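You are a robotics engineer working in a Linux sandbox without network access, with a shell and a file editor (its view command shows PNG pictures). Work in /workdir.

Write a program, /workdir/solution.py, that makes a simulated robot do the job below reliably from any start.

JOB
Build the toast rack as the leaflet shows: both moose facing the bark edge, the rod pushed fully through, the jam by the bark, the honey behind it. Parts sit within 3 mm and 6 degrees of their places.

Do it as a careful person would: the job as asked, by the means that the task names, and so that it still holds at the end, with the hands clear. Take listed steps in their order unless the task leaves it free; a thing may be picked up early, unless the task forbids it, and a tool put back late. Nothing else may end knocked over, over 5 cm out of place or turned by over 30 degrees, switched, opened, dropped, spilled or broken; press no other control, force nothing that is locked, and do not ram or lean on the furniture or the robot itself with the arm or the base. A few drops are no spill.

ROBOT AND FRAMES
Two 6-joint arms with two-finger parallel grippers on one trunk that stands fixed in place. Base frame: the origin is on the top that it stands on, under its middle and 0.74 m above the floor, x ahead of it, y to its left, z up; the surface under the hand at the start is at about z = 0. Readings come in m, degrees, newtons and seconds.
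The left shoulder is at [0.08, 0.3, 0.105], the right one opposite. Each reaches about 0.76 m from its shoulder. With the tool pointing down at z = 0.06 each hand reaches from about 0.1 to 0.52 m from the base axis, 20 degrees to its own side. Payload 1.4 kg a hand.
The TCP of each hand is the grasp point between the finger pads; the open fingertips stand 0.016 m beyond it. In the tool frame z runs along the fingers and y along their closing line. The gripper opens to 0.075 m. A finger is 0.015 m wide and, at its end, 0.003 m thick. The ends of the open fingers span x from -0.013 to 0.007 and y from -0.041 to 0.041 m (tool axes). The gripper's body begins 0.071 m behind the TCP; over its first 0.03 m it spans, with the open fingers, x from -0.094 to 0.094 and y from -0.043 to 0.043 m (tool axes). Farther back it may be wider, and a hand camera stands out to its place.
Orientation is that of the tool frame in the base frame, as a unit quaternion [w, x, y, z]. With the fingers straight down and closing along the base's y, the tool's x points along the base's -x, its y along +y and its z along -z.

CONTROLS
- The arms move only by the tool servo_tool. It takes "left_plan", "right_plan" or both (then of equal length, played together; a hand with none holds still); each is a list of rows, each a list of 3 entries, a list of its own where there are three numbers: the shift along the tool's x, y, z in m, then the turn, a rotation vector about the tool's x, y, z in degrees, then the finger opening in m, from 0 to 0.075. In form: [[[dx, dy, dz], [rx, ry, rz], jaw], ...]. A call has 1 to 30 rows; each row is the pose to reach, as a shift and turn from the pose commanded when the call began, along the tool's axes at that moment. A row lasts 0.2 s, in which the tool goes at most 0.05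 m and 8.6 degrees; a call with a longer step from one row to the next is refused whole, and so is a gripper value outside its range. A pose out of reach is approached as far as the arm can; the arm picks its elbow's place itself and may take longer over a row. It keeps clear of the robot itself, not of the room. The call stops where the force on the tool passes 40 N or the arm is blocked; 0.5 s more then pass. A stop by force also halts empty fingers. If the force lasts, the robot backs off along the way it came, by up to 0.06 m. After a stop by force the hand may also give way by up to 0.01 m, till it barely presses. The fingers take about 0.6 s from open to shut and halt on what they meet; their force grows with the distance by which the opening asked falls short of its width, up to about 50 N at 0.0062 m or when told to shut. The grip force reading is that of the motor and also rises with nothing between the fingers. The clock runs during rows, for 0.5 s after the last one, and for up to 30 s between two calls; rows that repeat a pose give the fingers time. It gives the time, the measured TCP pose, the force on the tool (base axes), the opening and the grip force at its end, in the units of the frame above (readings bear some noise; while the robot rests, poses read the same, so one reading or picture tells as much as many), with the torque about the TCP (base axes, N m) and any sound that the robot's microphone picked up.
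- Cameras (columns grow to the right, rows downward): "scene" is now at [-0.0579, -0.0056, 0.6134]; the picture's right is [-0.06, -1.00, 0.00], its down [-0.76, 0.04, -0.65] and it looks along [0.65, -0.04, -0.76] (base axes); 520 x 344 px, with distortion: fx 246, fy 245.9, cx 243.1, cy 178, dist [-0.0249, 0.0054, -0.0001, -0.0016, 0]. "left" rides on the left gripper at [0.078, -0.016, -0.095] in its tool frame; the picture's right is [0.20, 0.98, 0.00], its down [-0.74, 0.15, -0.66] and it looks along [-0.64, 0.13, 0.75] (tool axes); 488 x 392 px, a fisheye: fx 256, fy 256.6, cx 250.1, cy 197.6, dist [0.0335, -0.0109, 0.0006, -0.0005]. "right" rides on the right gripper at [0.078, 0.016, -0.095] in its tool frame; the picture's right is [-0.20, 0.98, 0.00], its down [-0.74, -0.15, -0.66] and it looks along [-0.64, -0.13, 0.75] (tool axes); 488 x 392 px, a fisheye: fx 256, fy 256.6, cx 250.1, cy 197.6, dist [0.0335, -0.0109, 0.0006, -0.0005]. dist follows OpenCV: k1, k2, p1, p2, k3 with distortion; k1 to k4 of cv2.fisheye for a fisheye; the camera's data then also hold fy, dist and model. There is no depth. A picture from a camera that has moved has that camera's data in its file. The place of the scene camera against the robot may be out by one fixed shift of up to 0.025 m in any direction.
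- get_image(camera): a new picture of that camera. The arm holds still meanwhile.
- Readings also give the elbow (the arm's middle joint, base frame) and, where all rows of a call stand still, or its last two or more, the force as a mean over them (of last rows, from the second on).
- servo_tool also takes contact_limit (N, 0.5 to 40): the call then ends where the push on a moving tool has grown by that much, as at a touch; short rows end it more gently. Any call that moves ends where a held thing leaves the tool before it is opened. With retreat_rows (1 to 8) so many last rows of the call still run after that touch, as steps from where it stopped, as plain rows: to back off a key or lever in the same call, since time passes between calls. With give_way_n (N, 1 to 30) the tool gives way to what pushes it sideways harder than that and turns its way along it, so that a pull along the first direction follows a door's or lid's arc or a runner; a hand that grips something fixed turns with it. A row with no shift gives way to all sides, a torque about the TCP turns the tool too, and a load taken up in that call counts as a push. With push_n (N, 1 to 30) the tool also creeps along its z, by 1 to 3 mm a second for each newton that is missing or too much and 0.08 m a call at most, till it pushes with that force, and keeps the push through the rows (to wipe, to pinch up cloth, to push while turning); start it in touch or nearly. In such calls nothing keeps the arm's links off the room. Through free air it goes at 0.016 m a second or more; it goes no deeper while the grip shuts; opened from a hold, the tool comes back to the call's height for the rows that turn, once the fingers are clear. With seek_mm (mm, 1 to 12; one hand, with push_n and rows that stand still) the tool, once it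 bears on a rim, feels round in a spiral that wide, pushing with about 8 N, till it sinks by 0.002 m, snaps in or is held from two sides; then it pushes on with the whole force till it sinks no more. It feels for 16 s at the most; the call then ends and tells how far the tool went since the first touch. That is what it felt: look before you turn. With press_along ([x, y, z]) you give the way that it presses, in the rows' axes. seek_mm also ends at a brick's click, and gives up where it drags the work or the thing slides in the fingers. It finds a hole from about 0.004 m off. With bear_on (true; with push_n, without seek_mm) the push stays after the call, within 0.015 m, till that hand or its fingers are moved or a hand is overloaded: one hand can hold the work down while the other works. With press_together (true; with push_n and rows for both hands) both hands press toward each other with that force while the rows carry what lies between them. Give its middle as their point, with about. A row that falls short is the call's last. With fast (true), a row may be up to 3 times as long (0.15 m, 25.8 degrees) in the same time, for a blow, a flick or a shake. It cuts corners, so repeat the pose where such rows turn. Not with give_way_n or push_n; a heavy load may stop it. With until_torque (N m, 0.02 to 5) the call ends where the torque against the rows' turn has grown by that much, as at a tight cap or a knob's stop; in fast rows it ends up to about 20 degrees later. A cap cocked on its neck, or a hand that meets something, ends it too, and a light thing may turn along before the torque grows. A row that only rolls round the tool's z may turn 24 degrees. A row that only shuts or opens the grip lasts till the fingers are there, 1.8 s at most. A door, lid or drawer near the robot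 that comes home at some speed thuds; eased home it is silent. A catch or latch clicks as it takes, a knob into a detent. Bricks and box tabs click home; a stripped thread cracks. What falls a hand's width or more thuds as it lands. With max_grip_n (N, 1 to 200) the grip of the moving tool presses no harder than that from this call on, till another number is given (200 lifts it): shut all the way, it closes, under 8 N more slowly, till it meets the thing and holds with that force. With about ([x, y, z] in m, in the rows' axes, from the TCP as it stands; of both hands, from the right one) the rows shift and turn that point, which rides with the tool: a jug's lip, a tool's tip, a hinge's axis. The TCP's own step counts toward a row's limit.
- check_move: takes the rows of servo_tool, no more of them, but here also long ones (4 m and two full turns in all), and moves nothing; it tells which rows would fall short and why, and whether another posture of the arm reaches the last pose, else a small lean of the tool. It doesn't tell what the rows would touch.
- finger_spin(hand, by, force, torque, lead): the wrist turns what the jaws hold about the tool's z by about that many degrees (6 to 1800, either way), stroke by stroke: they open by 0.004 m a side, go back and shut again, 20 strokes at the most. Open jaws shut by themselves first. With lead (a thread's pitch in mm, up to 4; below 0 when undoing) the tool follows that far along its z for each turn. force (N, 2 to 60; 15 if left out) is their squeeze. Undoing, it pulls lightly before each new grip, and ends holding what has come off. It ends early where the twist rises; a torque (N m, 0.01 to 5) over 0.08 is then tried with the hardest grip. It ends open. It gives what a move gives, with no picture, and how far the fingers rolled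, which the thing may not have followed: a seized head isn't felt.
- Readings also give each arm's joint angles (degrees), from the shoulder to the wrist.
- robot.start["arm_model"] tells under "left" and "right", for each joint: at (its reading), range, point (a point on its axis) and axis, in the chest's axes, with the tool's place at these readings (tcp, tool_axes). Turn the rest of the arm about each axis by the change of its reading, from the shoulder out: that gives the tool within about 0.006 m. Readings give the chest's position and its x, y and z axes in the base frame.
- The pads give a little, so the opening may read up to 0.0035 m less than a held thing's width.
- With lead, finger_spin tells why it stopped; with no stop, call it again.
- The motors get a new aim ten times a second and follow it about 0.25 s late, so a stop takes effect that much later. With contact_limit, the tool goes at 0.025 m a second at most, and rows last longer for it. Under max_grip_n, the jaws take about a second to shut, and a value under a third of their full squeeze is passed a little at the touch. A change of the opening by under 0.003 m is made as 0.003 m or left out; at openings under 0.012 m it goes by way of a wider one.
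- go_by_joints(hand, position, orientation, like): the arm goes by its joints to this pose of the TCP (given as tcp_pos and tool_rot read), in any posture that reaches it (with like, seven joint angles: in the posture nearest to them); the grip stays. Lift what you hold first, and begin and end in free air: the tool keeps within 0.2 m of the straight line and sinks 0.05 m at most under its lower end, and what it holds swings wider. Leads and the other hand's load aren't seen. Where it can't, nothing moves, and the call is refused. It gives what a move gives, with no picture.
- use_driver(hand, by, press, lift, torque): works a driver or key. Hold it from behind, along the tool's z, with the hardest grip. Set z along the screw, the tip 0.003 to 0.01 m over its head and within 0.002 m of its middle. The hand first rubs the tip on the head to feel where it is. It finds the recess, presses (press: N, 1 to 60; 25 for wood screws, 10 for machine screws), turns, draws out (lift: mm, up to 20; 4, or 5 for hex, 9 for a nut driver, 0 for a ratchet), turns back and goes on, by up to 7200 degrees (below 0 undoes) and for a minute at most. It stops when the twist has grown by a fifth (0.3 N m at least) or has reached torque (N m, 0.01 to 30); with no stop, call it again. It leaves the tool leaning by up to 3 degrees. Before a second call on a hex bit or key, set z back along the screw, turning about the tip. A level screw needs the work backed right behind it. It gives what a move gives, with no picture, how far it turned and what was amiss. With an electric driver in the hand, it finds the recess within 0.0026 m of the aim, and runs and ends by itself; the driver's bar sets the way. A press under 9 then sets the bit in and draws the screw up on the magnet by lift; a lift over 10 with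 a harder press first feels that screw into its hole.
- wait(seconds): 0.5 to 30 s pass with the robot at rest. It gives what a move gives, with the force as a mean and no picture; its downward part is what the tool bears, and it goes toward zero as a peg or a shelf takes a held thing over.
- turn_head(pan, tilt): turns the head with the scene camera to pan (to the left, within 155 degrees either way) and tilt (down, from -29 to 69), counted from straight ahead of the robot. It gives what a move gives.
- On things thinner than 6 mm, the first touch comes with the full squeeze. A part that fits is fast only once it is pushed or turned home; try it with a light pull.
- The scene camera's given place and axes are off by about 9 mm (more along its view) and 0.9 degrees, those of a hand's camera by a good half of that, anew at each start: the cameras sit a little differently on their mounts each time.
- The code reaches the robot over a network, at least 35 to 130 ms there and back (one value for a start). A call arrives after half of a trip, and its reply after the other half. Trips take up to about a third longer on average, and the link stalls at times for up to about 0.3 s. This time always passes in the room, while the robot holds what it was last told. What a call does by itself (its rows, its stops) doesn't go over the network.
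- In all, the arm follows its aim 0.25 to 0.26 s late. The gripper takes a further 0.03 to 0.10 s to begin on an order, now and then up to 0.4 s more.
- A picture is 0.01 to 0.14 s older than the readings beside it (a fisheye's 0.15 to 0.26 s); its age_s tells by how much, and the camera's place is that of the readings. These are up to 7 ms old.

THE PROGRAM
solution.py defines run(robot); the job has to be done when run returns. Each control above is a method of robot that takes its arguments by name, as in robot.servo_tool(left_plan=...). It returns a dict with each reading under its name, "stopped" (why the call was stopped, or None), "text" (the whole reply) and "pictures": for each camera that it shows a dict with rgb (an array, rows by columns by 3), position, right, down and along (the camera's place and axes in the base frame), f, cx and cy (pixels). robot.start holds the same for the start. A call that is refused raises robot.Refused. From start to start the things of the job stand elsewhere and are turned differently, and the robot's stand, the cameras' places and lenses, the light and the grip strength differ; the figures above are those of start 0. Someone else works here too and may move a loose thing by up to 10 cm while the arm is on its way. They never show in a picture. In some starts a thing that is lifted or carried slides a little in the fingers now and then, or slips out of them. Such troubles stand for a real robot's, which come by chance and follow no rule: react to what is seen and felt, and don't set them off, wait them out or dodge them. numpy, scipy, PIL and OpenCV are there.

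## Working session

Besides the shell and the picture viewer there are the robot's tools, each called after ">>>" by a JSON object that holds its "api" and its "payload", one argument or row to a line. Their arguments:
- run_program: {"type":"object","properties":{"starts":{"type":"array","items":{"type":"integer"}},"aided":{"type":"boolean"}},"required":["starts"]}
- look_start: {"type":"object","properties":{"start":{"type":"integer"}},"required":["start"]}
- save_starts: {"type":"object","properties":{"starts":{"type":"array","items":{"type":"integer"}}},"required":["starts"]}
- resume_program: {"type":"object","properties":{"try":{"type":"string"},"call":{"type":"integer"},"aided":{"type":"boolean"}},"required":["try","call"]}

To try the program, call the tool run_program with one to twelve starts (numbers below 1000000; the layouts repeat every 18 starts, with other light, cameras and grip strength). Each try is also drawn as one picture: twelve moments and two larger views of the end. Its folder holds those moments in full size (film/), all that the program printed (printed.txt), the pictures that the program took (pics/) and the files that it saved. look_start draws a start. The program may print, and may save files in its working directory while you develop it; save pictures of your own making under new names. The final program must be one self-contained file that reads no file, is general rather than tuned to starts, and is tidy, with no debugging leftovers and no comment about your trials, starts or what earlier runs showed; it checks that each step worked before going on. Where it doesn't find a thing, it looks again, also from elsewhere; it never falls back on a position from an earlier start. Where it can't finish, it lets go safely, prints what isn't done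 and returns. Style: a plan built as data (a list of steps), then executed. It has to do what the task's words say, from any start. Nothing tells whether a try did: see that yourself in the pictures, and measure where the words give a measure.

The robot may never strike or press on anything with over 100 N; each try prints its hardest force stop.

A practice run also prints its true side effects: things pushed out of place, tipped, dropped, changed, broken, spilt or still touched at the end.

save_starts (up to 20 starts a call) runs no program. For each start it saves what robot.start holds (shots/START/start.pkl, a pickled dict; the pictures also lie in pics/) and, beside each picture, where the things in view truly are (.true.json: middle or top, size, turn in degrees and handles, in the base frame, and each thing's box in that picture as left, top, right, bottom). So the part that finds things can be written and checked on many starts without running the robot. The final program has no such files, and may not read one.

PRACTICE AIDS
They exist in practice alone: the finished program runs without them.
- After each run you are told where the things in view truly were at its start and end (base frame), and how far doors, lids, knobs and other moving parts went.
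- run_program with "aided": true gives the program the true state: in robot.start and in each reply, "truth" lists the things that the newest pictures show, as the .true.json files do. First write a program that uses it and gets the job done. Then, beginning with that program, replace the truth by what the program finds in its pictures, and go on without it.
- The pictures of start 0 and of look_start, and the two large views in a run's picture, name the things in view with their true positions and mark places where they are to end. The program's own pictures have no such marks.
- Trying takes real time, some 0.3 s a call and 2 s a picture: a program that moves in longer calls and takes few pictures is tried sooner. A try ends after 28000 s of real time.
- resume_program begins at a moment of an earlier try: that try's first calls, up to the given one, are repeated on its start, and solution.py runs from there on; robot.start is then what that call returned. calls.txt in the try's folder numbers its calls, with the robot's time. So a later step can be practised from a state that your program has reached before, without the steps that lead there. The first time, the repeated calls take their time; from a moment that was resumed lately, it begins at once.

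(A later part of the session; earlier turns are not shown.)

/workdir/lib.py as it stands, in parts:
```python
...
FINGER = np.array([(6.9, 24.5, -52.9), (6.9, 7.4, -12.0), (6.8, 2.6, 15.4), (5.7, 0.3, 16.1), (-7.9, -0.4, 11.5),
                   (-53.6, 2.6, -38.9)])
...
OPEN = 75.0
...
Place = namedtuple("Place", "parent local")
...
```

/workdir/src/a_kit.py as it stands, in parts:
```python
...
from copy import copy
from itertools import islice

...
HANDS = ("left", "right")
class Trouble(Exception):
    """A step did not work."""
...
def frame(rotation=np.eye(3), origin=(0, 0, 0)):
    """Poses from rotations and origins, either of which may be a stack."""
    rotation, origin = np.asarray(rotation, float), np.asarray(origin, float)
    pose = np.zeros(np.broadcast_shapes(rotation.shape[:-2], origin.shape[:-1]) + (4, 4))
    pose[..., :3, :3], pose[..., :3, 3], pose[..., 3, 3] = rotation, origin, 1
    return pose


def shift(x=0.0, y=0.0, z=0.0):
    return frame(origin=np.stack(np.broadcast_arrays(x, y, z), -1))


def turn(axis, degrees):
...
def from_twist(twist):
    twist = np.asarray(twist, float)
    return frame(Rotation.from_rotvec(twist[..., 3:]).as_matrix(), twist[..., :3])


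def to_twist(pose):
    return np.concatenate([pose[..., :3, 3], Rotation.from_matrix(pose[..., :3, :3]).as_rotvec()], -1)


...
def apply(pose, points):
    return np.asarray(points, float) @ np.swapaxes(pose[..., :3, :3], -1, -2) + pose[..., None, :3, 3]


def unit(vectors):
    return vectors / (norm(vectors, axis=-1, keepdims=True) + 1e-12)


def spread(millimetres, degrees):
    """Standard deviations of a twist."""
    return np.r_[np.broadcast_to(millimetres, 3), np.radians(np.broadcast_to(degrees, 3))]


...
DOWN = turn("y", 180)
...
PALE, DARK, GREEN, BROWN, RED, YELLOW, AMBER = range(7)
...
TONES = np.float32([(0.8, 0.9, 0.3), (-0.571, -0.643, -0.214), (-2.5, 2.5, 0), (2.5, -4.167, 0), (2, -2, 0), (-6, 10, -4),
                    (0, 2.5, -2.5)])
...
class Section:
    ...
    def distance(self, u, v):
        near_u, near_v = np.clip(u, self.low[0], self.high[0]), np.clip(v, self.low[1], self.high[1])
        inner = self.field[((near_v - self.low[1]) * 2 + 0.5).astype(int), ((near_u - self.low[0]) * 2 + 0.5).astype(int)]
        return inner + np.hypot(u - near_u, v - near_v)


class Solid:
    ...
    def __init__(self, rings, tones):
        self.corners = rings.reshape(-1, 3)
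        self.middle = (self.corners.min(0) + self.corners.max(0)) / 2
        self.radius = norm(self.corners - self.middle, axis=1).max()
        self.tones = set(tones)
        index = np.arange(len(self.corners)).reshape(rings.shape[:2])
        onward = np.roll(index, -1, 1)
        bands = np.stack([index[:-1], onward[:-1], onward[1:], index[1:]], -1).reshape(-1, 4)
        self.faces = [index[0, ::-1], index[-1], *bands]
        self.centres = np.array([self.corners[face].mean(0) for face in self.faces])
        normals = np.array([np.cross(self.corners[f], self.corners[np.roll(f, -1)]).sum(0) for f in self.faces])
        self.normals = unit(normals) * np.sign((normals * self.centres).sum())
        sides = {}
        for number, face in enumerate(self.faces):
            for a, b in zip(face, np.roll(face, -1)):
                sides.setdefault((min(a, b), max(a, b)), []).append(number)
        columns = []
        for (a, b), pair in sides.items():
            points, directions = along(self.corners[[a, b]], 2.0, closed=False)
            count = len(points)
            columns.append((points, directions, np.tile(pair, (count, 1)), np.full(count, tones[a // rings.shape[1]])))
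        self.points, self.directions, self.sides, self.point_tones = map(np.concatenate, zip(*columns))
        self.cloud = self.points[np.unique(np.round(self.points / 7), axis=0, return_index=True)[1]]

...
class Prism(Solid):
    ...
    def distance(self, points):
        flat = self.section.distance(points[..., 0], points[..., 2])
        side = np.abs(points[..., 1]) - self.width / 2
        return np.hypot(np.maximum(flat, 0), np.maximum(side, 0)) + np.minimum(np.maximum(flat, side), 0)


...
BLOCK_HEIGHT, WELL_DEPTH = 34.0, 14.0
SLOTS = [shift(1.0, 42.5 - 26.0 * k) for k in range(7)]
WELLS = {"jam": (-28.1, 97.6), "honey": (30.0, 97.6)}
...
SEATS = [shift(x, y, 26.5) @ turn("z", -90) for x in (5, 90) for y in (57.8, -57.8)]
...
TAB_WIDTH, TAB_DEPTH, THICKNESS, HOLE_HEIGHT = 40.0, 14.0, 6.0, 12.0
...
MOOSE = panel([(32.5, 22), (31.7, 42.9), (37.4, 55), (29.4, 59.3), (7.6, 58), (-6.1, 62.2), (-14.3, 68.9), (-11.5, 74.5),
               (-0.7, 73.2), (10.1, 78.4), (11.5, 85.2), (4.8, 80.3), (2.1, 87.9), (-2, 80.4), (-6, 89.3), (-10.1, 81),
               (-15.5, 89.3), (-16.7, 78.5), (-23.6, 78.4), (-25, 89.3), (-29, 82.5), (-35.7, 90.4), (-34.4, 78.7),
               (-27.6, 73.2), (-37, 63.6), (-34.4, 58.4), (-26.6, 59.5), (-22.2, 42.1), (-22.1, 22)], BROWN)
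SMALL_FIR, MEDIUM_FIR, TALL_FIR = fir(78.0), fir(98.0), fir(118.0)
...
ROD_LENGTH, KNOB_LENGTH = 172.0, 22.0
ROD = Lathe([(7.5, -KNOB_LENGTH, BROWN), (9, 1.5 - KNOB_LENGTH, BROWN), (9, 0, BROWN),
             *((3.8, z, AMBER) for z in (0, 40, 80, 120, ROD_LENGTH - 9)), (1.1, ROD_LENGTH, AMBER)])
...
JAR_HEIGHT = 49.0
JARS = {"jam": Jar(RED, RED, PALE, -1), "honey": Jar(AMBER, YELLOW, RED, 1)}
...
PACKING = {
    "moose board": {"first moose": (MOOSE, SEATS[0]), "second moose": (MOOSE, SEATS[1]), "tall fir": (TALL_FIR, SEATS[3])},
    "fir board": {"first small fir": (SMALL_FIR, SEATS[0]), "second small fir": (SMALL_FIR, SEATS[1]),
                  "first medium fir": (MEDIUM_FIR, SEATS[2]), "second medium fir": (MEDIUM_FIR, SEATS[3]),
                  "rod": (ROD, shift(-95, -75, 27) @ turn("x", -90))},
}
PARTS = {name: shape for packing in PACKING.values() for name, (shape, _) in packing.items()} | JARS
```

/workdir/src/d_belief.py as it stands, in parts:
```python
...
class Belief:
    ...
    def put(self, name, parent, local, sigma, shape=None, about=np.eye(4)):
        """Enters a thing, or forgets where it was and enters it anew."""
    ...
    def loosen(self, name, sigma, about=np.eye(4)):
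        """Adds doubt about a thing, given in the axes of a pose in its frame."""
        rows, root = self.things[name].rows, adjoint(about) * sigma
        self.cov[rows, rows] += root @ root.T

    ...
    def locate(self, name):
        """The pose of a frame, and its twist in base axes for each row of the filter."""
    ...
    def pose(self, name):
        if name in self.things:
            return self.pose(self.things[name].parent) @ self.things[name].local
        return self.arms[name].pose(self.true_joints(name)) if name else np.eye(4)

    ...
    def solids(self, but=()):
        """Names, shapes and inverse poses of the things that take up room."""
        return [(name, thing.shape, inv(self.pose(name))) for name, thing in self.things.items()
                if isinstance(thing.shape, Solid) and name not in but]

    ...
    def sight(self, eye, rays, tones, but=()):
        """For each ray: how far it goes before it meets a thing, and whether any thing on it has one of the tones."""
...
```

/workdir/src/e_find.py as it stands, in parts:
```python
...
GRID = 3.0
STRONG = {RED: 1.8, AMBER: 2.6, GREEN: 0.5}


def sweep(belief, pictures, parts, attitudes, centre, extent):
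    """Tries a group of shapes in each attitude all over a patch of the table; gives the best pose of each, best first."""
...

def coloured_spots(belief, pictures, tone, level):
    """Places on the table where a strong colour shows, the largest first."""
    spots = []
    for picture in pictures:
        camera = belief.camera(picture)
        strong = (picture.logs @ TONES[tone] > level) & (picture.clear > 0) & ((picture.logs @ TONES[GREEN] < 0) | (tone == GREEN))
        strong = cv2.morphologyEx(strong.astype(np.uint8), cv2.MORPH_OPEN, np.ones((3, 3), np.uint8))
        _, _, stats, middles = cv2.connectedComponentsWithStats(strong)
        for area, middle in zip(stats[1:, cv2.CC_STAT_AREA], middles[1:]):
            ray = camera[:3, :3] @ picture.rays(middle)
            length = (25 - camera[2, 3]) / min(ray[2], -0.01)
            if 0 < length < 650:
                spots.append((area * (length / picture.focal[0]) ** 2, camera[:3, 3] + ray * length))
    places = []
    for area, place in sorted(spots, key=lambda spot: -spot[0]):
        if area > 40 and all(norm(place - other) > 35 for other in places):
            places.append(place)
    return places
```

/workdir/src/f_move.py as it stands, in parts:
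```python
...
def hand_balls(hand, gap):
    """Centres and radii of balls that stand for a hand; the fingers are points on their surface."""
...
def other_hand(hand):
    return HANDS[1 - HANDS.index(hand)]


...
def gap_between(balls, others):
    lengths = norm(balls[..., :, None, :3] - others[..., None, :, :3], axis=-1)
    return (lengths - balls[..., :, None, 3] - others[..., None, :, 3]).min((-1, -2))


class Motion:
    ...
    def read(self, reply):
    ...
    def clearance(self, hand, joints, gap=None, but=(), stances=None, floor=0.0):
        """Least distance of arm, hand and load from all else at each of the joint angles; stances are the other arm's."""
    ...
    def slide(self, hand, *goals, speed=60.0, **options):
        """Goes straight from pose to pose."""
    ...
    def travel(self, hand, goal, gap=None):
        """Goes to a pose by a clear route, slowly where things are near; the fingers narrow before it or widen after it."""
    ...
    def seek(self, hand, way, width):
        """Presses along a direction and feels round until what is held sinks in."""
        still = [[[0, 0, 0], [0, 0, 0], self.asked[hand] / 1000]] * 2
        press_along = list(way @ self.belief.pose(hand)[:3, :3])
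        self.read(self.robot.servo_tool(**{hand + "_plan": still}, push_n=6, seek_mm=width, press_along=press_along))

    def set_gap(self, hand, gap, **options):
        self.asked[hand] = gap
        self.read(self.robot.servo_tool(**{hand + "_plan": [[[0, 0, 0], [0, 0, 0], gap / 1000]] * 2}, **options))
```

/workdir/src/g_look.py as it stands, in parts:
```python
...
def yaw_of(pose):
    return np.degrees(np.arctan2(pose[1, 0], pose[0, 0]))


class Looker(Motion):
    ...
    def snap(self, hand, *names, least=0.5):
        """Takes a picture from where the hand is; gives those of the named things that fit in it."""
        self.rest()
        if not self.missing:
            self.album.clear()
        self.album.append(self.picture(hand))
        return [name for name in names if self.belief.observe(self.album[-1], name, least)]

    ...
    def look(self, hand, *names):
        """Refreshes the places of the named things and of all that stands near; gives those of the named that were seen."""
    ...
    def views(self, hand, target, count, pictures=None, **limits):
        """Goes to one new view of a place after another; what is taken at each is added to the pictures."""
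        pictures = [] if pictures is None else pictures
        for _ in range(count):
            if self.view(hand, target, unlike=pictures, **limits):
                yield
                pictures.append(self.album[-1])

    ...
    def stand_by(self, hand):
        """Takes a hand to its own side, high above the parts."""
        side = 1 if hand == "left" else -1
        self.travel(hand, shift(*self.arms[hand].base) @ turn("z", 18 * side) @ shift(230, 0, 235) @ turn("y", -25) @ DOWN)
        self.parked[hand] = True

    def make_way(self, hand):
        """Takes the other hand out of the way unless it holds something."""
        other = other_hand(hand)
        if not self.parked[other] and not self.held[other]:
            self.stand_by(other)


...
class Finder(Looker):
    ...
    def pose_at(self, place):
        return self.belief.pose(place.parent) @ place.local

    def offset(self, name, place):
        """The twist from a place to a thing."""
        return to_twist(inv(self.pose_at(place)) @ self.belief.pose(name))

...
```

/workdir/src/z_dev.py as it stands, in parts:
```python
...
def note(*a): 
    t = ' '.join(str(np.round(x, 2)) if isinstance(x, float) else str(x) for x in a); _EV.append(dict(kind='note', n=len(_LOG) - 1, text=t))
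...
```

```bash
cd /workdir && python - <<'EOF'
E='src/e_find.py'
s=open(E).read(); s=s[:s.index('def coloured_spots')].replace('STRONG = {RED: 1.8, AMBER: 2.6, GREEN: 0.5}\n','')
s+='''def likeness(belief, picture, shape):
    """At half size: how like a shape's colour the picture is where no known thing explains that, and how far known things are."""
    camera = belief.camera(picture)
    logs, clear = picture.logs[::2, ::2], picture.clear[::2, ::2] > 0
    rays = picture.rays(np.stack(np.indices(clear.shape)[::-1], -1) * 2.0) @ camera[:3, :3].T
    depths, alike = (column.reshape(clear.shape) for column in belief.sight(camera[:3, 3], rays.reshape(-1, 3), {shape.colour}))
    ground = camera[:3, 3] - rays * camera[2, 3] / np.minimum(rays[..., 2:], -1e-3)
    table = clear & (depths > 1000) & (np.abs(ground[..., 0] - 310) < 220) & (np.abs(ground[..., 1] - camera[1, 3]) < 450)
    tones = (logs - np.median(logs[table if table.sum() > 300 else clear], 0)) @ TONES.T
    like = tones[..., shape.colour] - (1.2 if isinstance(shape, Jar) else 0.75)
    if shape.colour != GREEN:
        like = np.minimum(like, 0.6 - tones[..., GREEN])
    return np.clip(like / 0.4, -1, 1).astype(np.float32) * (clear & ~alike), depths.astype(np.float32)


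def coloured_spots(belief, pictures, shape):
    """Places on the table where a shape's colour shows, the largest first."""
    spots = []
    for picture in pictures:
        like, camera = likeness(belief, picture, shape)[0], belief.camera(picture)
        _, _, stats, middles = cv2.connectedComponentsWithStats((cv2.blur(like, (2, 2)) > 0.2).astype(np.uint8))
        for area, middle in zip(stats[1:, cv2.CC_STAT_AREA] * 4, middles[1:] * 2):
            ray = camera[:3, :3] @ picture.rays(middle)
            length = (25 - camera[2, 3]) / min(ray[2], -0.01)
            if 0 < length < 650:
                spots.append((area * (length / picture.focal[0]) ** 2, camera[:3, 3] + ray * length))
    places = []
    for area, place in sorted(spots, key=lambda spot: -spot[0]):
        if area > 40 and 80 < place[0] < 560 and all(norm(place - other) > 35 for other in places):
            places.append(place)
    return places


def jar_guesses(belief, pictures, shape, near):
    """Likely poses of a jar that stands, leans or lies near a place, each with its doubt and a bonus."""
    standing = [shift(z=24.5 + z) @ turn("x", flip) for z in (0, 10, BLOCK_HEIGHT - WELL_DEPTH, BLOCK_HEIGHT) for flip in (0, 180)]
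    leaning = [shift(z=z) @ turn("z", yaw) @ turn("x", 18) for yaw in range(0, 360, 30) for z in (30, 50)]
    lying = [shift(z=21.5 + z) @ turn("z", yaw) @ turn("x", 90) for yaw in range(0, 360, 15) for z in (0, 10, 30)]
    for attitudes, degrees, bonus in ((standing, (1, 1), 0.04), (leaning, (5, 5), 0), (lying, (1.5, 6), 0)):
        for _, guess in sweep(belief, pictures, [(shape, np.eye(4))], attitudes, near, 45)[:2]:
            yield guess, spread(2.5, (*degrees, 0.1)), bonus


def flat_guesses(belief, pictures, shape, near):
    return []
'''
open(E,'w').write(s)
def sub(path, old, new):
    s=open(path).read(); assert s.count(old)==1,(path,old,s.count(old)); open(path,'w').write(s.replace(old,new))
A='src/a_kit.py'
sub(A,'''        self.tones = set(tones)
''','''        self.tones, self.colour = set(tones), tones[-1]
''')
EOF
cat > src/h_hold.py <<'EOF'


# ---------------------------------------------------------------- taking and leaving

UP = np.array([0.0, 0.0, 1.0])
LIFT = 22.0

# A hand's pose in a thing's frame, the thing's width between the fingers, and the place that this grip takes it to.
Grip = namedtuple("Grip", "hand pose width place")


def coming_gap(width):
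    return min(width + (26 if width > 41 or width < 20 else 18), OPEN - 4)


def leaving_gap(width):
    return width + 7


class Handler(Finder):
    """Takes things up, passes them from hand to hand, sets them into their places and lets them go."""

    def holder(self, name):
        return next((hand for hand in HANDS if self.held[hand] == name), None)

    def margins(self, hand, name, pose, grips, gap, sink=0.0):
        """How well each grip suits a thing at a pose, from 1 for roomy to 0 for not at all; the fingers may sink onto what is below."""
        arm, tools = self.arms[hand], pose @ grips @ shift(z=-sink)
        joints, balls = arm.joints(tools), hand_balls(hand, gap)
        margins = (np.minimum(self.leeway(hand, joints), self.leeway(hand, arm.joints(shift(z=LIFT) @ tools))) - 2.5) / 10
        usable = np.flatnonzero(margins > 0)
        for some in (usable[k:k + 300] for k in range(0, len(usable), 300)):
            own = PARTS[name].distance(apply(grips[some], balls[:, :3])) - balls[:, 3]
            room = np.minimum(self.clearance(hand, joints[some], gap, but=[name], stances=[]), own[:, balls[:, 3] > 0].min(1))
            margins[some] = np.minimum(margins[some], np.where(own.min(1) > 1, (room - 1.5) / 6, 0))
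        return np.clip(margins, 0, 1) * (1 - np.abs(tools[:, 2, 1]) / 4 - (1 + tools[:, 2, 2]) / 10)

    def way_out(self, hand, tool, gap=None, room=18.0):
        """The pose, straight up or back from a tight spot, at which the hand has room to travel."""
        arm, lengths, best = self.arms[hand], np.arange(0, 130, 5.0), (-np.inf, tool)
        for way in (UP, unit(UP - tool[:3, 2]), -tool[:3, 2], unit(-tool[:3, 2] * (1, 1, 0.3))):
            tools = frame(origin=way * lengths[:, None]) @ tool
            joints = arm.joints(tools)
            count = np.cumprod(self.leeway(hand, joints) > 1.5).sum()
            if count:
                rooms = self.clearance(hand, joints[:count], gap)
                least = np.minimum.accumulate(np.minimum(rooms, 7))
                merits = np.where(least > min(rooms[0], 4) - 2.5, np.minimum(rooms, room) + least - lengths[:count] / 60 + way[2], -np.inf)
                best = max(best, (merits.max(), tools[merits.argmax()]), key=lambda entry: entry[0])
        return best[1]

    def withdraw(self, hand):
        self.slide(hand, self.way_out(hand, self.belief.pose(hand)), speed=50)

    def expect(self, name):
        """Looks for a thing from elsewhere after it did not show, and gives the step up if it has moved."""
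        if not self.locate(name):
            raise Trouble(f"the {name} was not where it had been")

    def reach(self, name, grip, insist):
        """Brings the open fingers around a thing by eye; if it insists on seeing the thing and does not, it backs off."""
        belief, hand, gap = self.belief, grip.hand, coming_gap(grip.width)
        self.make_way(hand)
        self.travel(hand, self.way_out(hand, belief.pose(name) @ grip.pose, gap), gap)
        seen = self.look(hand, name)
        note("before", seen)
        for _ in range(3):
            if insist and not seen:
                self.withdraw(hand)
                return False
            self.slide(hand, belief.pose(name) @ grip.pose, speed=25, contact_limit=15)
            seen = self.look(hand, name)
            miss = to_twist(inv(belief.pose(name) @ grip.pose) @ belief.pose(hand))
            note("at", seen, miss * (1, 1, 1, 57.3, 57.3, 57.3))
            if (seen or not insist) and norm(miss / spread((3, 1.5, 3), 1.5), np.inf) < 1:
                break
        return True

    def grasp(self, name, grip):
        """Shuts the fingers on a thing, which then rides on the hand."""
        belief, hand = self.belief, grip.hand
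        if not self.reach(name, grip, insist=not self.holder(name)):
            self.expect(name)
            self.reach(name, grip, insist=False)
        self.set_gap(hand, 0.0)
        note("shut", self.gap[hand])
        if not grip.width - 5 < self.gap[hand] < grip.width + 3:
            self.set_gap(hand, coming_gap(grip.width))
            self.missing |= {name} - set(self.held.values())
            raise Trouble(f"the fingers missed the {name}")
        miss = to_twist(inv(belief.pose(name) @ grip.pose) @ belief.pose(hand))
        tool = grip.pose @ from_twist(miss * (1, 0, 1, 0, 1, 0))
        belief.put(name, hand, inv(tool), spread((0.7, 0.25, 0.7), (0.3, 0.7, 0.3)), about=tool)
        self.held[hand], self.grip = name, grip

    def take(self, name, grip):
        """Grips a thing and lifts it out of its place."""
        axis = self.belief.pose(name)[:3, 2]
        self.grasp(name, grip)
        self.slide(grip.hand, frame(origin=(axis if axis[2] > 0.9 else UP) * LIFT) @ self.belief.pose(grip.hand), speed=25)

    def hand_over(self, name, meeting, grip):
        """Holds a thing out at the given pose of the tool, for the other hand to take."""
        giver = self.holder(name)
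        self.make_way(giver)
        self.travel(giver, meeting)
        self.doubt_hold(giver, 3)
        note("shown", self.look(giver, name))
        self.grasp(name, grip)
        self.release(giver)
        self.stand_by(giver)

    def release(self, hand):
        """Opens the fingers a little and draws the hand away."""
        self.held[hand] = None
        self.set_gap(hand, leaving_gap(self.gap[hand] + 0.8))
        self.withdraw(hand)

    def doubt_hold(self, hand, scale):
        """Allows that what a hand holds has slid or swung between the fingers."""
        name = self.held[hand]
        self.belief.loosen(name, scale * spread((1.0, 0.1, 1.0), (0.1, 1.5, 0.1)), inv(self.belief.things[name].local))

    def carrying(self, hand, pose):
        """The tool's pose when what it holds is at a pose."""
        return pose @ inv(self.belief.things[self.held[hand]].local)

    def insert(self, hand, place):
        """Lowers what is held into a slot or well, lets it go there, and makes sure that it stands."""
        belief, name = self.belief, self.held[hand]
        for insist in (True, False):
            self.make_way(hand)
            self.travel(hand, self.way_out(hand, self.carrying(hand, self.pose_at(place) @ shift(z=LIFT))))
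            self.doubt_hold(hand, 1)
            seen = self.look(hand, place.parent, name)
            note("way in", seen)
            if place.parent in seen or not insist:
                break
            self.expect(place.parent)
        if name not in seen:
            self.check_hold(hand)
        for attempt, aside in enumerate((0, 0, 0, 0.9, -0.9, 1.8, -1.8)):
            self.lower(hand, place, aside, corner=0 if name in JARS or not attempt + FORCE_CORNER else self.free_corner(hand, place, attempt))
            if self.offset(name, place)[2] > 6 and name in JARS:
                self.seek(hand, -UP, 5)
            if self.offset(name, place)[2] > 6:
                self.doubt_hold(hand, 3)
                note("again", self.look(hand, place.parent, name), self.offset(name, place) * (1, 1, 1, 57.3, 57.3, 57.3))
            if self.offset(name, place)[2] < 6:
                break
            self.slide(hand, shift(z=10) @ belief.pose(hand), speed=25)
            if attempt == 1:
                self.check_hold(hand)
        else:
            raise Trouble(f"the {name} did not go in")
        belief.put(name, place.parent, place.local, spread((0.5, 0.5, 2), (1.5, 1, 0.7)))
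        self.release(hand)
        seen = self.look(hand, name)
        note("placed", name, seen, self.offset(name, place) * (1, 1, 1, 57.3, 57.3, 57.3))
        if not seen:
            self.locate(name)
        if not self.stands(name, place):
            raise Trouble(f"the {name} does not stand right")

    def stands(self, name, place):
        """Tells whether a thing is believed to be at a place, at any turn that looks the same."""
        if name not in self.belief.things or self.holder(name):
            return False
        offsets = to_twist(inv(self.pose_at(place) @ KINDS[PARTS[name]].turns) @ self.belief.pose(name))
        return bool((np.abs(offsets) < spread(3, (5, 5, 5.5))).all(1).any())

    def check_hold(self, hand):
        """Looks with both cameras at how a thing sits in the hand."""
        name, other = self.held[hand], other_hand(hand)
        self.doubt_hold(hand, 5)
        for _ in self.views(other, self.belief.middle(name), 2, distance=(170, 320), slant=(30, 75)):
            note("second opinion", self.look(other, name))
        self.look(hand, name)
        self.make_way(hand)

    def free_corner(self, hand, place, attempt):
        """Which corner of a tab to lead with: each in turn, as far as there is room to tilt."""
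        name = self.held[hand]
        grip = inv(self.belief.things[name].local)[None]
        room = lambda corner: self.margins(hand, name, self.pose_at(place) @ shift(z=10) @ turn("y", 10 * corner), grip, self.gap[hand] + 4)[0]
        return max((1, -1) if attempt % 2 else (-1, 1), key=lambda corner: min(room(corner), 0.3))

    def lower(self, hand, place, aside, corner):
        """Lines a foot up over its hole and lowers it until it bears: straight, or one corner first and then upright."""
        belief, name = self.belief, self.held[hand]
        foot = shift(corner * TAB_WIDTH / 2, 0, PARTS[name].corners[:, 2].min())
        tolerance = spread((1.0, 1.0, 2.5), (2.5, 2.5, 20)) if name in JARS else spread((1.5 if corner else 0.6, 0.5, 2.5), (1.2, 1.0, 0.7))

        def aim(depth, outward=-5.0, tilt=10.0):
            return self.pose_at(place) @ shift(corner * outward, aside, TAB_DEPTH - depth) @ foot @ turn("y", corner * tilt)

        tool = lambda *where: self.carrying(hand, aim(*where) @ inv(foot))
        miss = lambda depth: to_twist(inv(aim(depth)) @ belief.pose(name) @ foot)
        for _ in range(4):
            self.slide(hand, tool(-4), speed=40)
            seen = self.look(hand, place.parent)
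            note("hover", corner, aside, len(seen), miss(-4) * (1, 1, 1, 57.3, 57.3, 57.3))
            if norm(miss(-4) / tolerance, np.inf) < 1:
                break
        self.slide(hand, tool(1), tool(8 if corner else TAB_DEPTH + 2), speed=12, contact_limit=8)
        note("down", -miss(0)[2], self.reply[hand + "_ft_force"])
        if corner and miss(0)[2] < -2.5:
            self.slide(hand, tool(5, 3.5), tool(4, 3.5, 4), tool(5, 3, 0), tool(9, 1, 0), tool(TAB_DEPTH + 2, 0, 0), speed=15, contact_limit=12)
            note("upright", self.offset(name, place) * (1, 1, 1, 57.3, 57.3, 57.3), self.reply[hand + "_ft_force"])
EOF
rm -f src/i_panel.py; cat > src/i_grips.py <<'EOF'


# ---------------------------------------------------------------- choosing grips

# Tool poses in a thing's frame, how well each is liked, the width between the fingers, and how far these sink onto what is below.
Grips = namedtuple("Grips", "poses likes width sink")

# The turns that leave a thing as it looks, the grips that set it into its place, and others that can pick it up.
Kind = namedtuple("Kind", "turns usual spare")


def combinations(*choices):
    return np.array([np.hstack(row) for row in product(*choices)]).T


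def edge_grips(x, z, across, width, sides):
    """Grips across two edges of a panel that lies flat, with the fingertips just past its far face."""
    face, side, lean = combinations((90, -90), sides, range(-18, 37, 9))
    tips = turn("y", lean) @ shift(1, 0, -14)
    tips = shift(z=THICKNESS / 2 + 1.5 - apply(tips, FINGER)[..., 2].max(1)) @ tips
    return Grips(shift(x, 0, z) @ turn("x", face) @ turn("z", across + side) @ tips, 1 - np.abs(lean - 15) / 80 - z / 150, width, 5.5)


def panel_kind(shape):
    top = shape.corners[:, 2].max()
    if shape is MOOSE:
        turns, sides, spots = [0], (0, 180), [(0, 49), (-18, 56), (-22, 67)]
        edges = [(5, 32.5, 90, 54.3), (31, 29.6, 0, 59.3)]
    else:
        turns, sides, spots = [0, 180], (0,), [(0, z) for z in np.arange(46, top - 7, 6)]
        edges = [(0, 24 + 0.338 * (top - 22), 90, 56.2), (0, 25 + 0.649 * (top - 22), 90, 38.4)]
    x, z, side, tilt = combinations(spots, sides, range(-20, 75, 5))
    poses = shift(x, 0, z) @ turn("z", side) @ turn("y", -tilt) @ DOWN
    usual = Grips(poses, 1 - np.abs(tilt - 25) / 250 - (z + np.abs(x)) / 400, THICKNESS, 0.0)
    x, z, side, tilt = combinations(range(-33, 34, 11), (-6, 7, 16, *range(49 if shape is MOOSE else 29, 100, 10)), sides, range(0, 360, 20))
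    poses = shift(x, 0, z) @ turn("z", side) @ turn("y", -tilt) @ DOWN @ shift(z=-8)
    inside, behind = shape.section.distance(*apply(poses, [(0, 0, 8), (0, 0, -16)]).T[::2])
    keep = (inside < -4.5) & (behind > 0)
    faces = Grips(poses[keep], 1 - z[keep] / 150, THICKNESS, 0.0)
    return Kind(turn("z", turns), usual, [faces, *(edge_grips(*edge, (0, 180)) for edge in [(0, -10.5, 90, TAB_WIDTH), *edges])])


def rod_grips(spots, leans, width):
    z, depth, side, lean = combinations(spots, (0, 180), leans)
    return Grips(shift(z=z) @ turn("y", 90 - lean) @ turn("z", side) @ shift(z=depth - 16), 1 - np.abs(lean - 15) / 200 - np.abs(depth - 10) / 15, width, 0.0)


def jar_grips(heights, tilts):
    height, tilt = combinations(heights, tilts)
    likes = 1 - np.abs((tilt + 90) % 180 - 90) / 200 - np.abs(height) / 100
    return Grips(shift(z=height) @ turn("y", tilt) @ DOWN, likes, 42.6, 0.0)


AROUND = turn("z", np.arange(0, 360, 10.0))
KINDS = {shape: panel_kind(shape) for shape in (MOOSE, SMALL_FIR, MEDIUM_FIR, TALL_FIR)}
KINDS[ROD] = Kind(AROUND, rod_grips([(-11, 10), (-11, 5)], range(0, 45, 5), 18.0), [rod_grips([(45, 4), (75, 3)], range(-30, 31, 15), 7.6)])
KINDS |= {jar: Kind(AROUND, jar_grips((20, 12, 4), range(-60, 61, 15)), [jar_grips((-18, -10), range(105, 256, 15))]) for jar in JARS.values()}


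def best_of(merits):
    return np.unravel_index(merits.argmax(), merits.shape)


class Planner(Handler):
    """Finds grips that take a thing to its goal: at once, by way of a free seat, or from hand to hand."""

    def rate(self, name, poses, grips, gap):
        """The margins at all of a thing's poses, for each hand, each turn of the thing that looks the same, and each grip."""
        turns = KINDS[PARTS[name]].turns
        around = (turns[:, None] @ grips.poses).reshape(-1, 4, 4)
        margins = [np.min([self.margins(hand, name, pose, around, gap, grips.sink) for pose in poses], 0) for hand in HANDS]
        return np.reshape(margins, (len(HANDS), len(turns), -1))

    def free_seats(self, name):
        shape = PARTS[name]
        seats = [Place(board, seat @ turn("z", flip)) for board in PACKING for seat in SEATS for flip in (0, 180)[:1 + (shape is MOOSE)]]
        others = self.belief.solids(but=[*PACKING, *self.held.values()])
        return [seat for seat in seats if min(other.distance(apply(back @ self.pose_at(seat), shape.cloud)).min() for _, other, back in others) > 5]

    def prospects(self, name, goals, taking):
        """The places to go to first, and for each of them, each hand, turn and usual grip, how well that leads to the goals."""
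        usual = KINDS[PARTS[name]].usual
        places, worth = goals[:1], [self.rate(name, map(self.pose_at, goals), usual, leaving_gap(usual.width))]
        if (taking * worth[0].max(1)).max() < 0.3 and isinstance(PARTS[name], Prism):
            places += self.free_seats(name)
            seats = [self.rate(name, [self.pose_at(seat)], usual, coming_gap(usual.width)) for seat in places[1:]]
            for _ in range(2):
                onward = np.max(worth, (0, 2))
                worth[1:] = [0.3 * margins * (margins.max(1) * onward).max() for margins in seats]
        return places, np.array(worth) * usual.likes

    def usual_grip(self, name, choice, places, worth):
        """The usual grip of a choice of hand, turn and number, with the best place for it."""
        (hand, first, number), (turns, usual, _) = choice, KINDS[PARTS[name]]
        which, last = best_of(worth[:, hand, :, number])
        place = Place(places[which].parent, places[which].local @ turns[last] @ inv(turns[first]))
        return Grip(HANDS[hand], turns[first] @ usual.poses[number], usual.width, place)

    def choose_grip(self, name, goals):
        """The best grip to pick a thing up with, and its merit; one without a place is only good for passing the thing on."""
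        (turns, usual, spare), here = KINDS[PARTS[name]], [self.belief.pose(name)]
        taking = self.rate(name, here, usual, coming_gap(usual.width))
        places, worth = self.prospects(name, goals, taking.max(1))
        merits = taking * worth.max((0, 2))[:, None]
        best = merits.max(), self.usual_grip(name, best_of(merits), places, worth)
        if best[0] < 0.02:
            onward = 0.01 + 0.02 * worth.max((0, 2, 3))[::-1, None, None]
            for grips in (usual, *spare):
                merits = self.rate(name, here, grips, coming_gap(grips.width)) * grips.likes * onward
                hand, first, number = best_of(merits)
                grip = Grip(HANDS[hand], turns[first] @ grips.poses[number], grips.width, None)
                best = max(best, (merits.max(), grip), key=lambda entry: entry[0])
        return best

    def choose_handover(self, name, goals):
        """A pose for the hand that holds a thing and a grip for the other, a usual one if there is room for it."""
        turns, usual, spare = KINDS[PARTS[name]]
        taker = 1 - HANDS.index(self.holder(name))
        places, worth = self.prospects(name, goals, np.eye(2)[taker, :, None])
        for grips, merits in ((usual, worth[:, taker].max((0, 1))), (spare[0], spare[0].likes), (usual, usual.likes)):
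            around = (turns[:, None] @ grips.poses).reshape(-1, 4, 4)
            found = self.meeting(name, around, np.tile(merits, len(turns)), coming_gap(grips.width))
            if found:
                grip = Grip(HANDS[taker], around[found[1]], grips.width, None)
                if merits is not grips.likes:
                    grip = self.usual_grip(name, (taker, *divmod(found[1], len(merits))), places, worth)
                return found[0], grip
        raise Trouble(f"the {name} cannot be passed to the other hand")

    def meeting(self, name, grips, merits, gap):
        """A pose for the hand that holds a thing at which the other reaches one of the grips, and that grip's number."""
        giver, local = self.holder(name), self.belief.things[name].local
        taker = other_hand(giver)
        mine, theirs = hand_balls(giver, leaving_gap(self.gap[giver]))[::2], hand_balls(taker, gap)[::2]
        own = (PARTS[name].distance(apply(grips, theirs[:, :3])) - theirs[:, 3]).min(1)
        apart = np.array([gap_between(mine, np.c_[apply(local @ grip, theirs[:, :3]), theirs[:, 3]]) for grip in grips])
        merits = merits * np.clip((apart - 15) / 15, 0, 1) * (own > 2)
        if merits.max() <= 0:
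            return None
        poses = frame(Rotation.random(30000, self.rng).as_matrix(), self.rng.uniform((220, -200, 150), (420, 200, 330), (30000, 3)))
        poses = poses[self.leeway(giver, self.arms[giver].joints(poses @ inv(local))) > 8].repeat(20, 0)
        numbers = self.rng.choice(len(grips), len(poses), p=merits ** 2 / (merits ** 2).sum())
        tools = {giver: poses @ inv(local), taker: poses @ grips[numbers]}
        ends = {hand: [self.arms[hand].joints(tools[hand] @ shift(z=-back)) for back in (0, 50)] for hand in HANDS}
        leeway = np.min([self.leeway(hand, joints) for hand in HANDS for joints in ends[hand]], 0)
        scores = np.minimum(leeway, 20) / 20 * merits[numbers] / merits.max() - poses[:, 2, 3] / 1000
        for k in [k for k in np.argsort(-scores)[:300] if leeway[k] > 6]:
            giving, taking = (np.array([joints[k] for joints in ends[hand]]) for hand in (giver, taker))
            if self.clearance(giver, giving).min() > 20 and self.clearance(taker, taking, gap, [name], giving[:1]).min() > 5:
                return tools[giver][k], numbers[k]
        return None

    def fetch(self, name, goals, grip=None):
        """Gets a thing into a hand with a grip that suits its goals, and gives that grip."""
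        for _ in range(8):
            hand = self.holder(name)
            if not hand:
                merit, grip = (1, grip) if grip else self.choose_grip(name, goals)
                note("take", name, merit, grip.hand, grip.pose[:3, 3], grip.pose[:3, 2], grip.width, grip.place and grip.place.parent)
                if merit <= 0:
                    raise Trouble(f"no grip picks the {name} up")
                self.take(name, grip)
            elif not self.grip.place:
                meeting, grip = self.choose_handover(name, goals)
                note("pass", meeting[:3, 3], grip.hand, grip.pose[:3, 3], grip.pose[:3, 2], grip.place and grip.place.parent)
                self.hand_over(name, meeting, grip)
            elif self.grip.place.parent in PACKING:
                self.insert(hand, self.grip.place)
            else:
                return self.grip
            grip = None
        raise Trouble(f"the {name} did not come into a fitting grip")
EOF
sed -i 's/^from itertools import islice/from itertools import islice, product/' src/a_kit.py
sed -i 's/places, worth = goals\[:1\], \[self.rate(name, map(self.pose_at, goals), usual/places, worth = goals[:1], [self.rate(name, [*map(self.pose_at, goals)], usual/' src/i_grips.py
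cat > src/j_build.py <<'EOF'


# ---------------------------------------------------------------- building

LINE_UP = (MOOSE, SMALL_FIR, MEDIUM_FIR, TALL_FIR, MEDIUM_FIR, SMALL_FIR, MOOSE)
ROD_HOME = Place("block", SLOTS[-1] @ shift(0, -THICKNESS / 2, HOLE_HEIGHT) @ turn("x", -90))


def rod_at(depth):
    """The place of the rod with its point so far past the face of the last moose."""
    return Place("block", ROD_HOME.local @ shift(z=depth - ROD_LENGTH))


def well_of(name):
    return Place("block", shift(*WELLS[name], JAR_HEIGHT / 2 - WELL_DEPTH))


class Builder(Planner):
    """Does the steps of the leaflet; a step that is done already is passed over."""

    def standing_in(self, slot):
        return [name for name, shape in PARTS.items() if shape is LINE_UP[slot] and self.stands(name, Place("block", SLOTS[slot]))]

    def fit_panel(self, slot):
        """Sets a panel into a slot, counted from the wells; of two alike it takes the one in hand, a fallen one, or the farther one."""
        if self.standing_in(slot):
            return
        goals, fitted = [Place("block", SLOTS[slot])], sum(map(self.standing_in, range(len(SLOTS))), [])
        loose = [name for name, shape in PARTS.items() if shape is LINE_UP[slot] and name not in fitted]
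        loose.sort(key=lambda name: (self.belief.things[name].parent in PACKING, -norm(self.offset(name, Place("block", SLOTS[3]))[:3])))
        name, grip = next(filter(self.holder, loose), None), None
        if not name:
            options = [(name, *self.choose_grip(name, goals)) for name in loose]
            name, merit, grip = max(options, key=lambda option: min(option[1], 0.35) + (option[1] > 0 and not self.belief.things[option[0]].parent))
            grip = grip if merit > 0 else None
        grip = self.fetch(name, goals, grip)
        self.insert(grip.hand, grip.place)

    def fit_jar(self, name):
        if not self.stands(name, well_of(name)):
            grip = self.fetch(name, [well_of(name)])
            self.insert(grip.hand, grip.place)

    def rod_depth(self):
        return self.offset("rod", rod_at(0))[2]

    def rod_in_holes(self):
        """Tells whether the rod lies in the line of the holes, with its point past the first."""
        ends = apply(inv(self.pose_at(ROD_HOME)) @ self.belief.pose("rod"), [(0, 0, 0), (0, 0, ROD_LENGTH)])
        return self.rod_depth() > 0 and norm(ends[:, :2], axis=1).max() < 5

    def thread_rod(self):
        """Takes the rod by its knob and feeds it through the holes until the panels carry it."""
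        if self.rod_in_holes() and not self.holder("rod"):
            return
        belief, grip = self.belief, self.fetch("rod", [rod_at(-15), rod_at(115)])
        hand, other, roll = grip.hand, other_hand(grip.hand), inv(rod_at(-15).local) @ grip.place.local
        aim = lambda depth: self.pose_at(rod_at(depth)) @ roll
        tool = lambda depth: self.carrying(hand, aim(depth))
        self.make_way(hand)
        self.travel(hand, self.way_out(hand, tool(-25)))
        self.doubt_hold(hand, 2)
        self.look(hand, "block", "rod")
        self.slide(hand, tool(-20), speed=40)
        note("own", self.look(hand, "block", "rod"))
        target, yaw = aim(ROD_LENGTH - 40)[:3, 3], yaw_of(belief.pose("block"))
        self.stroke, seen = self.arms[hand].joints(np.array([tool(-5)])), []
        for slant in ((5, 35), (55, 80)):
            for _ in self.views(other, target, 1, distance=(180, 330), slant=slant, heading=(yaw - 55, yaw + 30)):
                seen += self.look(other, "block", "rod")
        self.stroke = []
        note("helper", seen)
        if "block" not in seen:
            self.expect("block")
        if "rod" not in seen:
            self.check_hold(hand)
        for _ in range(4):
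            self.slide(hand, tool(-6), speed=20, contact_limit=10)
            seen = self.look(other, "block", "rod")
            miss = to_twist(inv(aim(ROD_LENGTH - 6)) @ belief.pose("rod") @ shift(z=ROD_LENGTH))
            note("rod", seen, miss * (1, 1, 1, 57.3, 57.3, 57.3))
            if norm(miss / spread((1.2, 1.2, 4), (0.8, 0.8, 10)), np.inf) < 1:
                break
        self.stand_by(other)
        for depth in (20, 50, 82, 115):
            done = self.slide(hand, tool(depth), speed=20, contact_limit=10)
            note("rod", depth, done, self.rod_depth(), self.reply[hand + "_ft_force"], self.look(hand, "block"))
            if self.rod_depth() < depth - 6:
                self.slide(hand, tool(-20), speed=30)
                self.doubt_hold(hand, 3)
                raise Trouble("the rod caught on a panel")
        belief.put("rod", "block", rod_at(self.rod_depth()).local, spread((0.7, 0.7, 2), (0.7, 0.7, 0.1)))
        self.release(hand)
        seen = self.look(hand, "rod")
        note("left", seen, self.offset("rod", ROD_HOME) * (1, 1, 1, 57.3, 57.3, 57.3))
        if not seen:
            self.locate("rod")
        if not self.rod_in_holes():
            raise Trouble("the rod missed the holes")

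    def push_rod(self):
        """Pushes the knob home with shut fingers, and measures from the side what is left."""
        belief, tips, extra = self.belief, hand_balls("left", 0), 0.0
        side, lean = combinations((0, 90, 180, 270), range(5, 55, 5))
        poses = turn("y", 90 - lean) @ turn("z", side) @ shift(z=-12)
        points = apply(poses, tips[tips[:, 3] == 0, :3])
        lead = np.where(norm(points[..., :2], axis=-1) < 9, points[..., 2], -99).max(1)
        pushes = Grips(shift(z=-KNOB_LENGTH - lead - 8) @ poses, 1 - np.abs(lean - 30) / 200, 0.0, 0.0)
        for _ in range(4):
            if self.rod_depth() > ROD_LENGTH - 1.6:
                return
            merits = self.rate("rod", [self.pose_at(rod_at(depth)) for depth in (self.rod_depth(), ROD_LENGTH + 8)], pushes, 0.0) * pushes.likes
            if merits.max() <= 0:
                raise Trouble("no hand reaches the knob")
            which, roll, number = best_of(merits)
            hand, tool = HANDS[which], lambda depth: self.pose_at(rod_at(depth)) @ AROUND[roll] @ pushes.poses[number]
            self.make_way(hand)
            self.travel(hand, self.way_out(hand, tool(self.rod_depth()), 0.0), 0.0)
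            self.look(hand, "block", "rod")
            self.slide(hand, tool(self.rod_depth()), speed=40)
            self.look(hand, "block")
            self.slide(hand, tool(self.rod_depth() + 4), tool(ROD_LENGTH + 8 + extra), speed=20, contact_limit=10)
            note("push", extra, to_twist(inv(tool(ROD_LENGTH + 8)) @ belief.pose(hand))[:3] @ pushes.poses[number, :3, :3].T)
            self.slide(hand, tool(ROD_LENGTH - 8), speed=40)
            self.withdraw(hand)
            belief.put("rod", "block", ROD_HOME.local, spread((0.7, 0.7, 4), (0.5, 0.5, 0.1)))
            yaw, seen = yaw_of(belief.pose("block")), []
            for _ in self.views(hand, self.pose_at(ROD_HOME)[:3, 3], 2, distance=(130, 260), slant=(20, 70), heading=(yaw, yaw + 45)):
                seen += self.look(hand, "block", "rod")
                note("pushed", seen, self.offset("rod", ROD_HOME) * (1, 1, 1, 57.3, 57.3, 57.3))
            if "rod" not in seen:
                self.expect("rod")
            extra += np.clip(ROD_LENGTH - self.rod_depth() - 0.6, 0, 7)
        if self.rod_depth() < ROD_LENGTH - 2.5:
            raise Trouble("the rod stands out")

    def inspect(self):
        """Looks the finished rack over from several sides."""
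        target, seen = self.belief.middle("block") + (0, 0, 40), []
        for name in PARTS:
            self.belief.loosen(name, spread(0.7, (1, 1, 0.5)))
        for hand in HANDS:
            for _ in self.views(hand, target, 2, distance=(200, 340), slant=(25, 65)):
                seen += self.snap(hand, "block", *PARTS)
        note("inspect", {name: seen.count(name) for name in PARTS})
        for name in PARTS:
            if name not in seen and PARTS[name] not in LINE_UP[1:-1]:
                self.expect(name)
        if not (all(map(self.standing_in, range(len(SLOTS)))) and all(self.stands(name, well_of(name)) for name in JARS)
                and self.stands("rod", ROD_HOME)):
            raise Trouble("a part is off its place")

    def clear_hands(self):
        for hand in HANDS:
            if not self.parked[hand]:
                self.withdraw(hand)
                self.stand_by(hand)

    def recover(self):
        """Draws both hands out of any tight spot after a step has failed."""
        self.stroke = []
        for hand in self.calibrated:
            self.withdraw(hand)

    def put_down(self, hand):
        """Lowers what a hand holds onto a free patch of the table and opens the fingers."""
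        belief, name = self.belief, self.held[hand]
        lowest = apply(belief.pose(name), PARTS[name].corners)[:, 2].min()
        tools = shift(*self.rng.uniform(-200, 200, (2, 300)), 25 - lowest) @ belief.pose(hand)
        joints = self.arms[hand].joints(tools)
        for k in np.flatnonzero(self.leeway(hand, joints) > 8):
            if self.clearance(hand, joints[[k]])[0] > 20:
                with suppress(NoWay):
                    self.travel(hand, tools[k])
                    break
        self.slide(hand, shift(z=-apply(belief.pose(name), PARTS[name].corners)[:, 2].min() - 2) @ belief.pose(hand), speed=25, contact_limit=8)
        belief.put(name, None, belief.pose(name), spread(5, 10))
        self.release(hand)

    def give_up(self):
        """Sets down whatever is held and takes the hands away."""
        for hand in HANDS:
            with suppress(Trouble, self.robot.Refused):
                if self.held[hand]:
                    self.put_down(hand)
        with suppress(Trouble, self.robot.Refused):
            self.clear_hands()
EOF
rm -f src/j_rod.py; cat > src/k_run.py <<'EOF'


# ---------------------------------------------------------------- the plan

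Step = namedtuple("Step", "words action arguments")

PLAN = [
    Step("find the block", Builder.prepare, ()),
    Step("find the parts", Builder.find_parts, ()),
    Step("set a moose into slot 1, facing the bark", Builder.fit_panel, (0,)),
    Step("set a small fir into slot 2", Builder.fit_panel, (1,)),
    Step("set a small fir into slot 6", Builder.fit_panel, (5,)),
    Step("set a medium fir into slot 3", Builder.fit_panel, (2,)),
    Step("set a medium fir into slot 5", Builder.fit_panel, (4,)),
    Step("set the tall fir into slot 4", Builder.fit_panel, (3,)),
    Step("set a moose into slot 7, facing the bark", Builder.fit_panel, (6,)),
    Step("thread the rod through the panels", Builder.thread_rod, ()),
    Step("push the rod home", Builder.push_rod, ()),
    Step("set the jam into the well by the bark", Builder.fit_jar, ("jam",)),
    Step("set the honey into the well behind it", Builder.fit_jar, ("honey",)),
    Step("look the rack over", Builder.inspect, ()),
    Step("take the hands away", Builder.clear_hands, ()),
]
SETBACKS = 12


def run(robot):
    """Works through the plan, and through it again after each setback."""
    builder, reached = Builder(robot), 0
    for setbacks in range(SETBACKS):
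        try:
            if setbacks:
                with suppress(NoWay):
                    builder.recover()
            for number, step in enumerate(PLAN):
                reached = number if number > 1 or reached < 2 else reached
                step.action(builder, *step.arguments)
            print("The toast rack is built.")
            return
        except (Trouble, robot.Refused) as trouble:
            print(f"Setback at '{PLAN[reached].words}': {trouble}")
    builder.give_up()
    print("Not done:", "; ".join(step.words for step in PLAN[reached:]))
EOF
```

```text
(no output)
```

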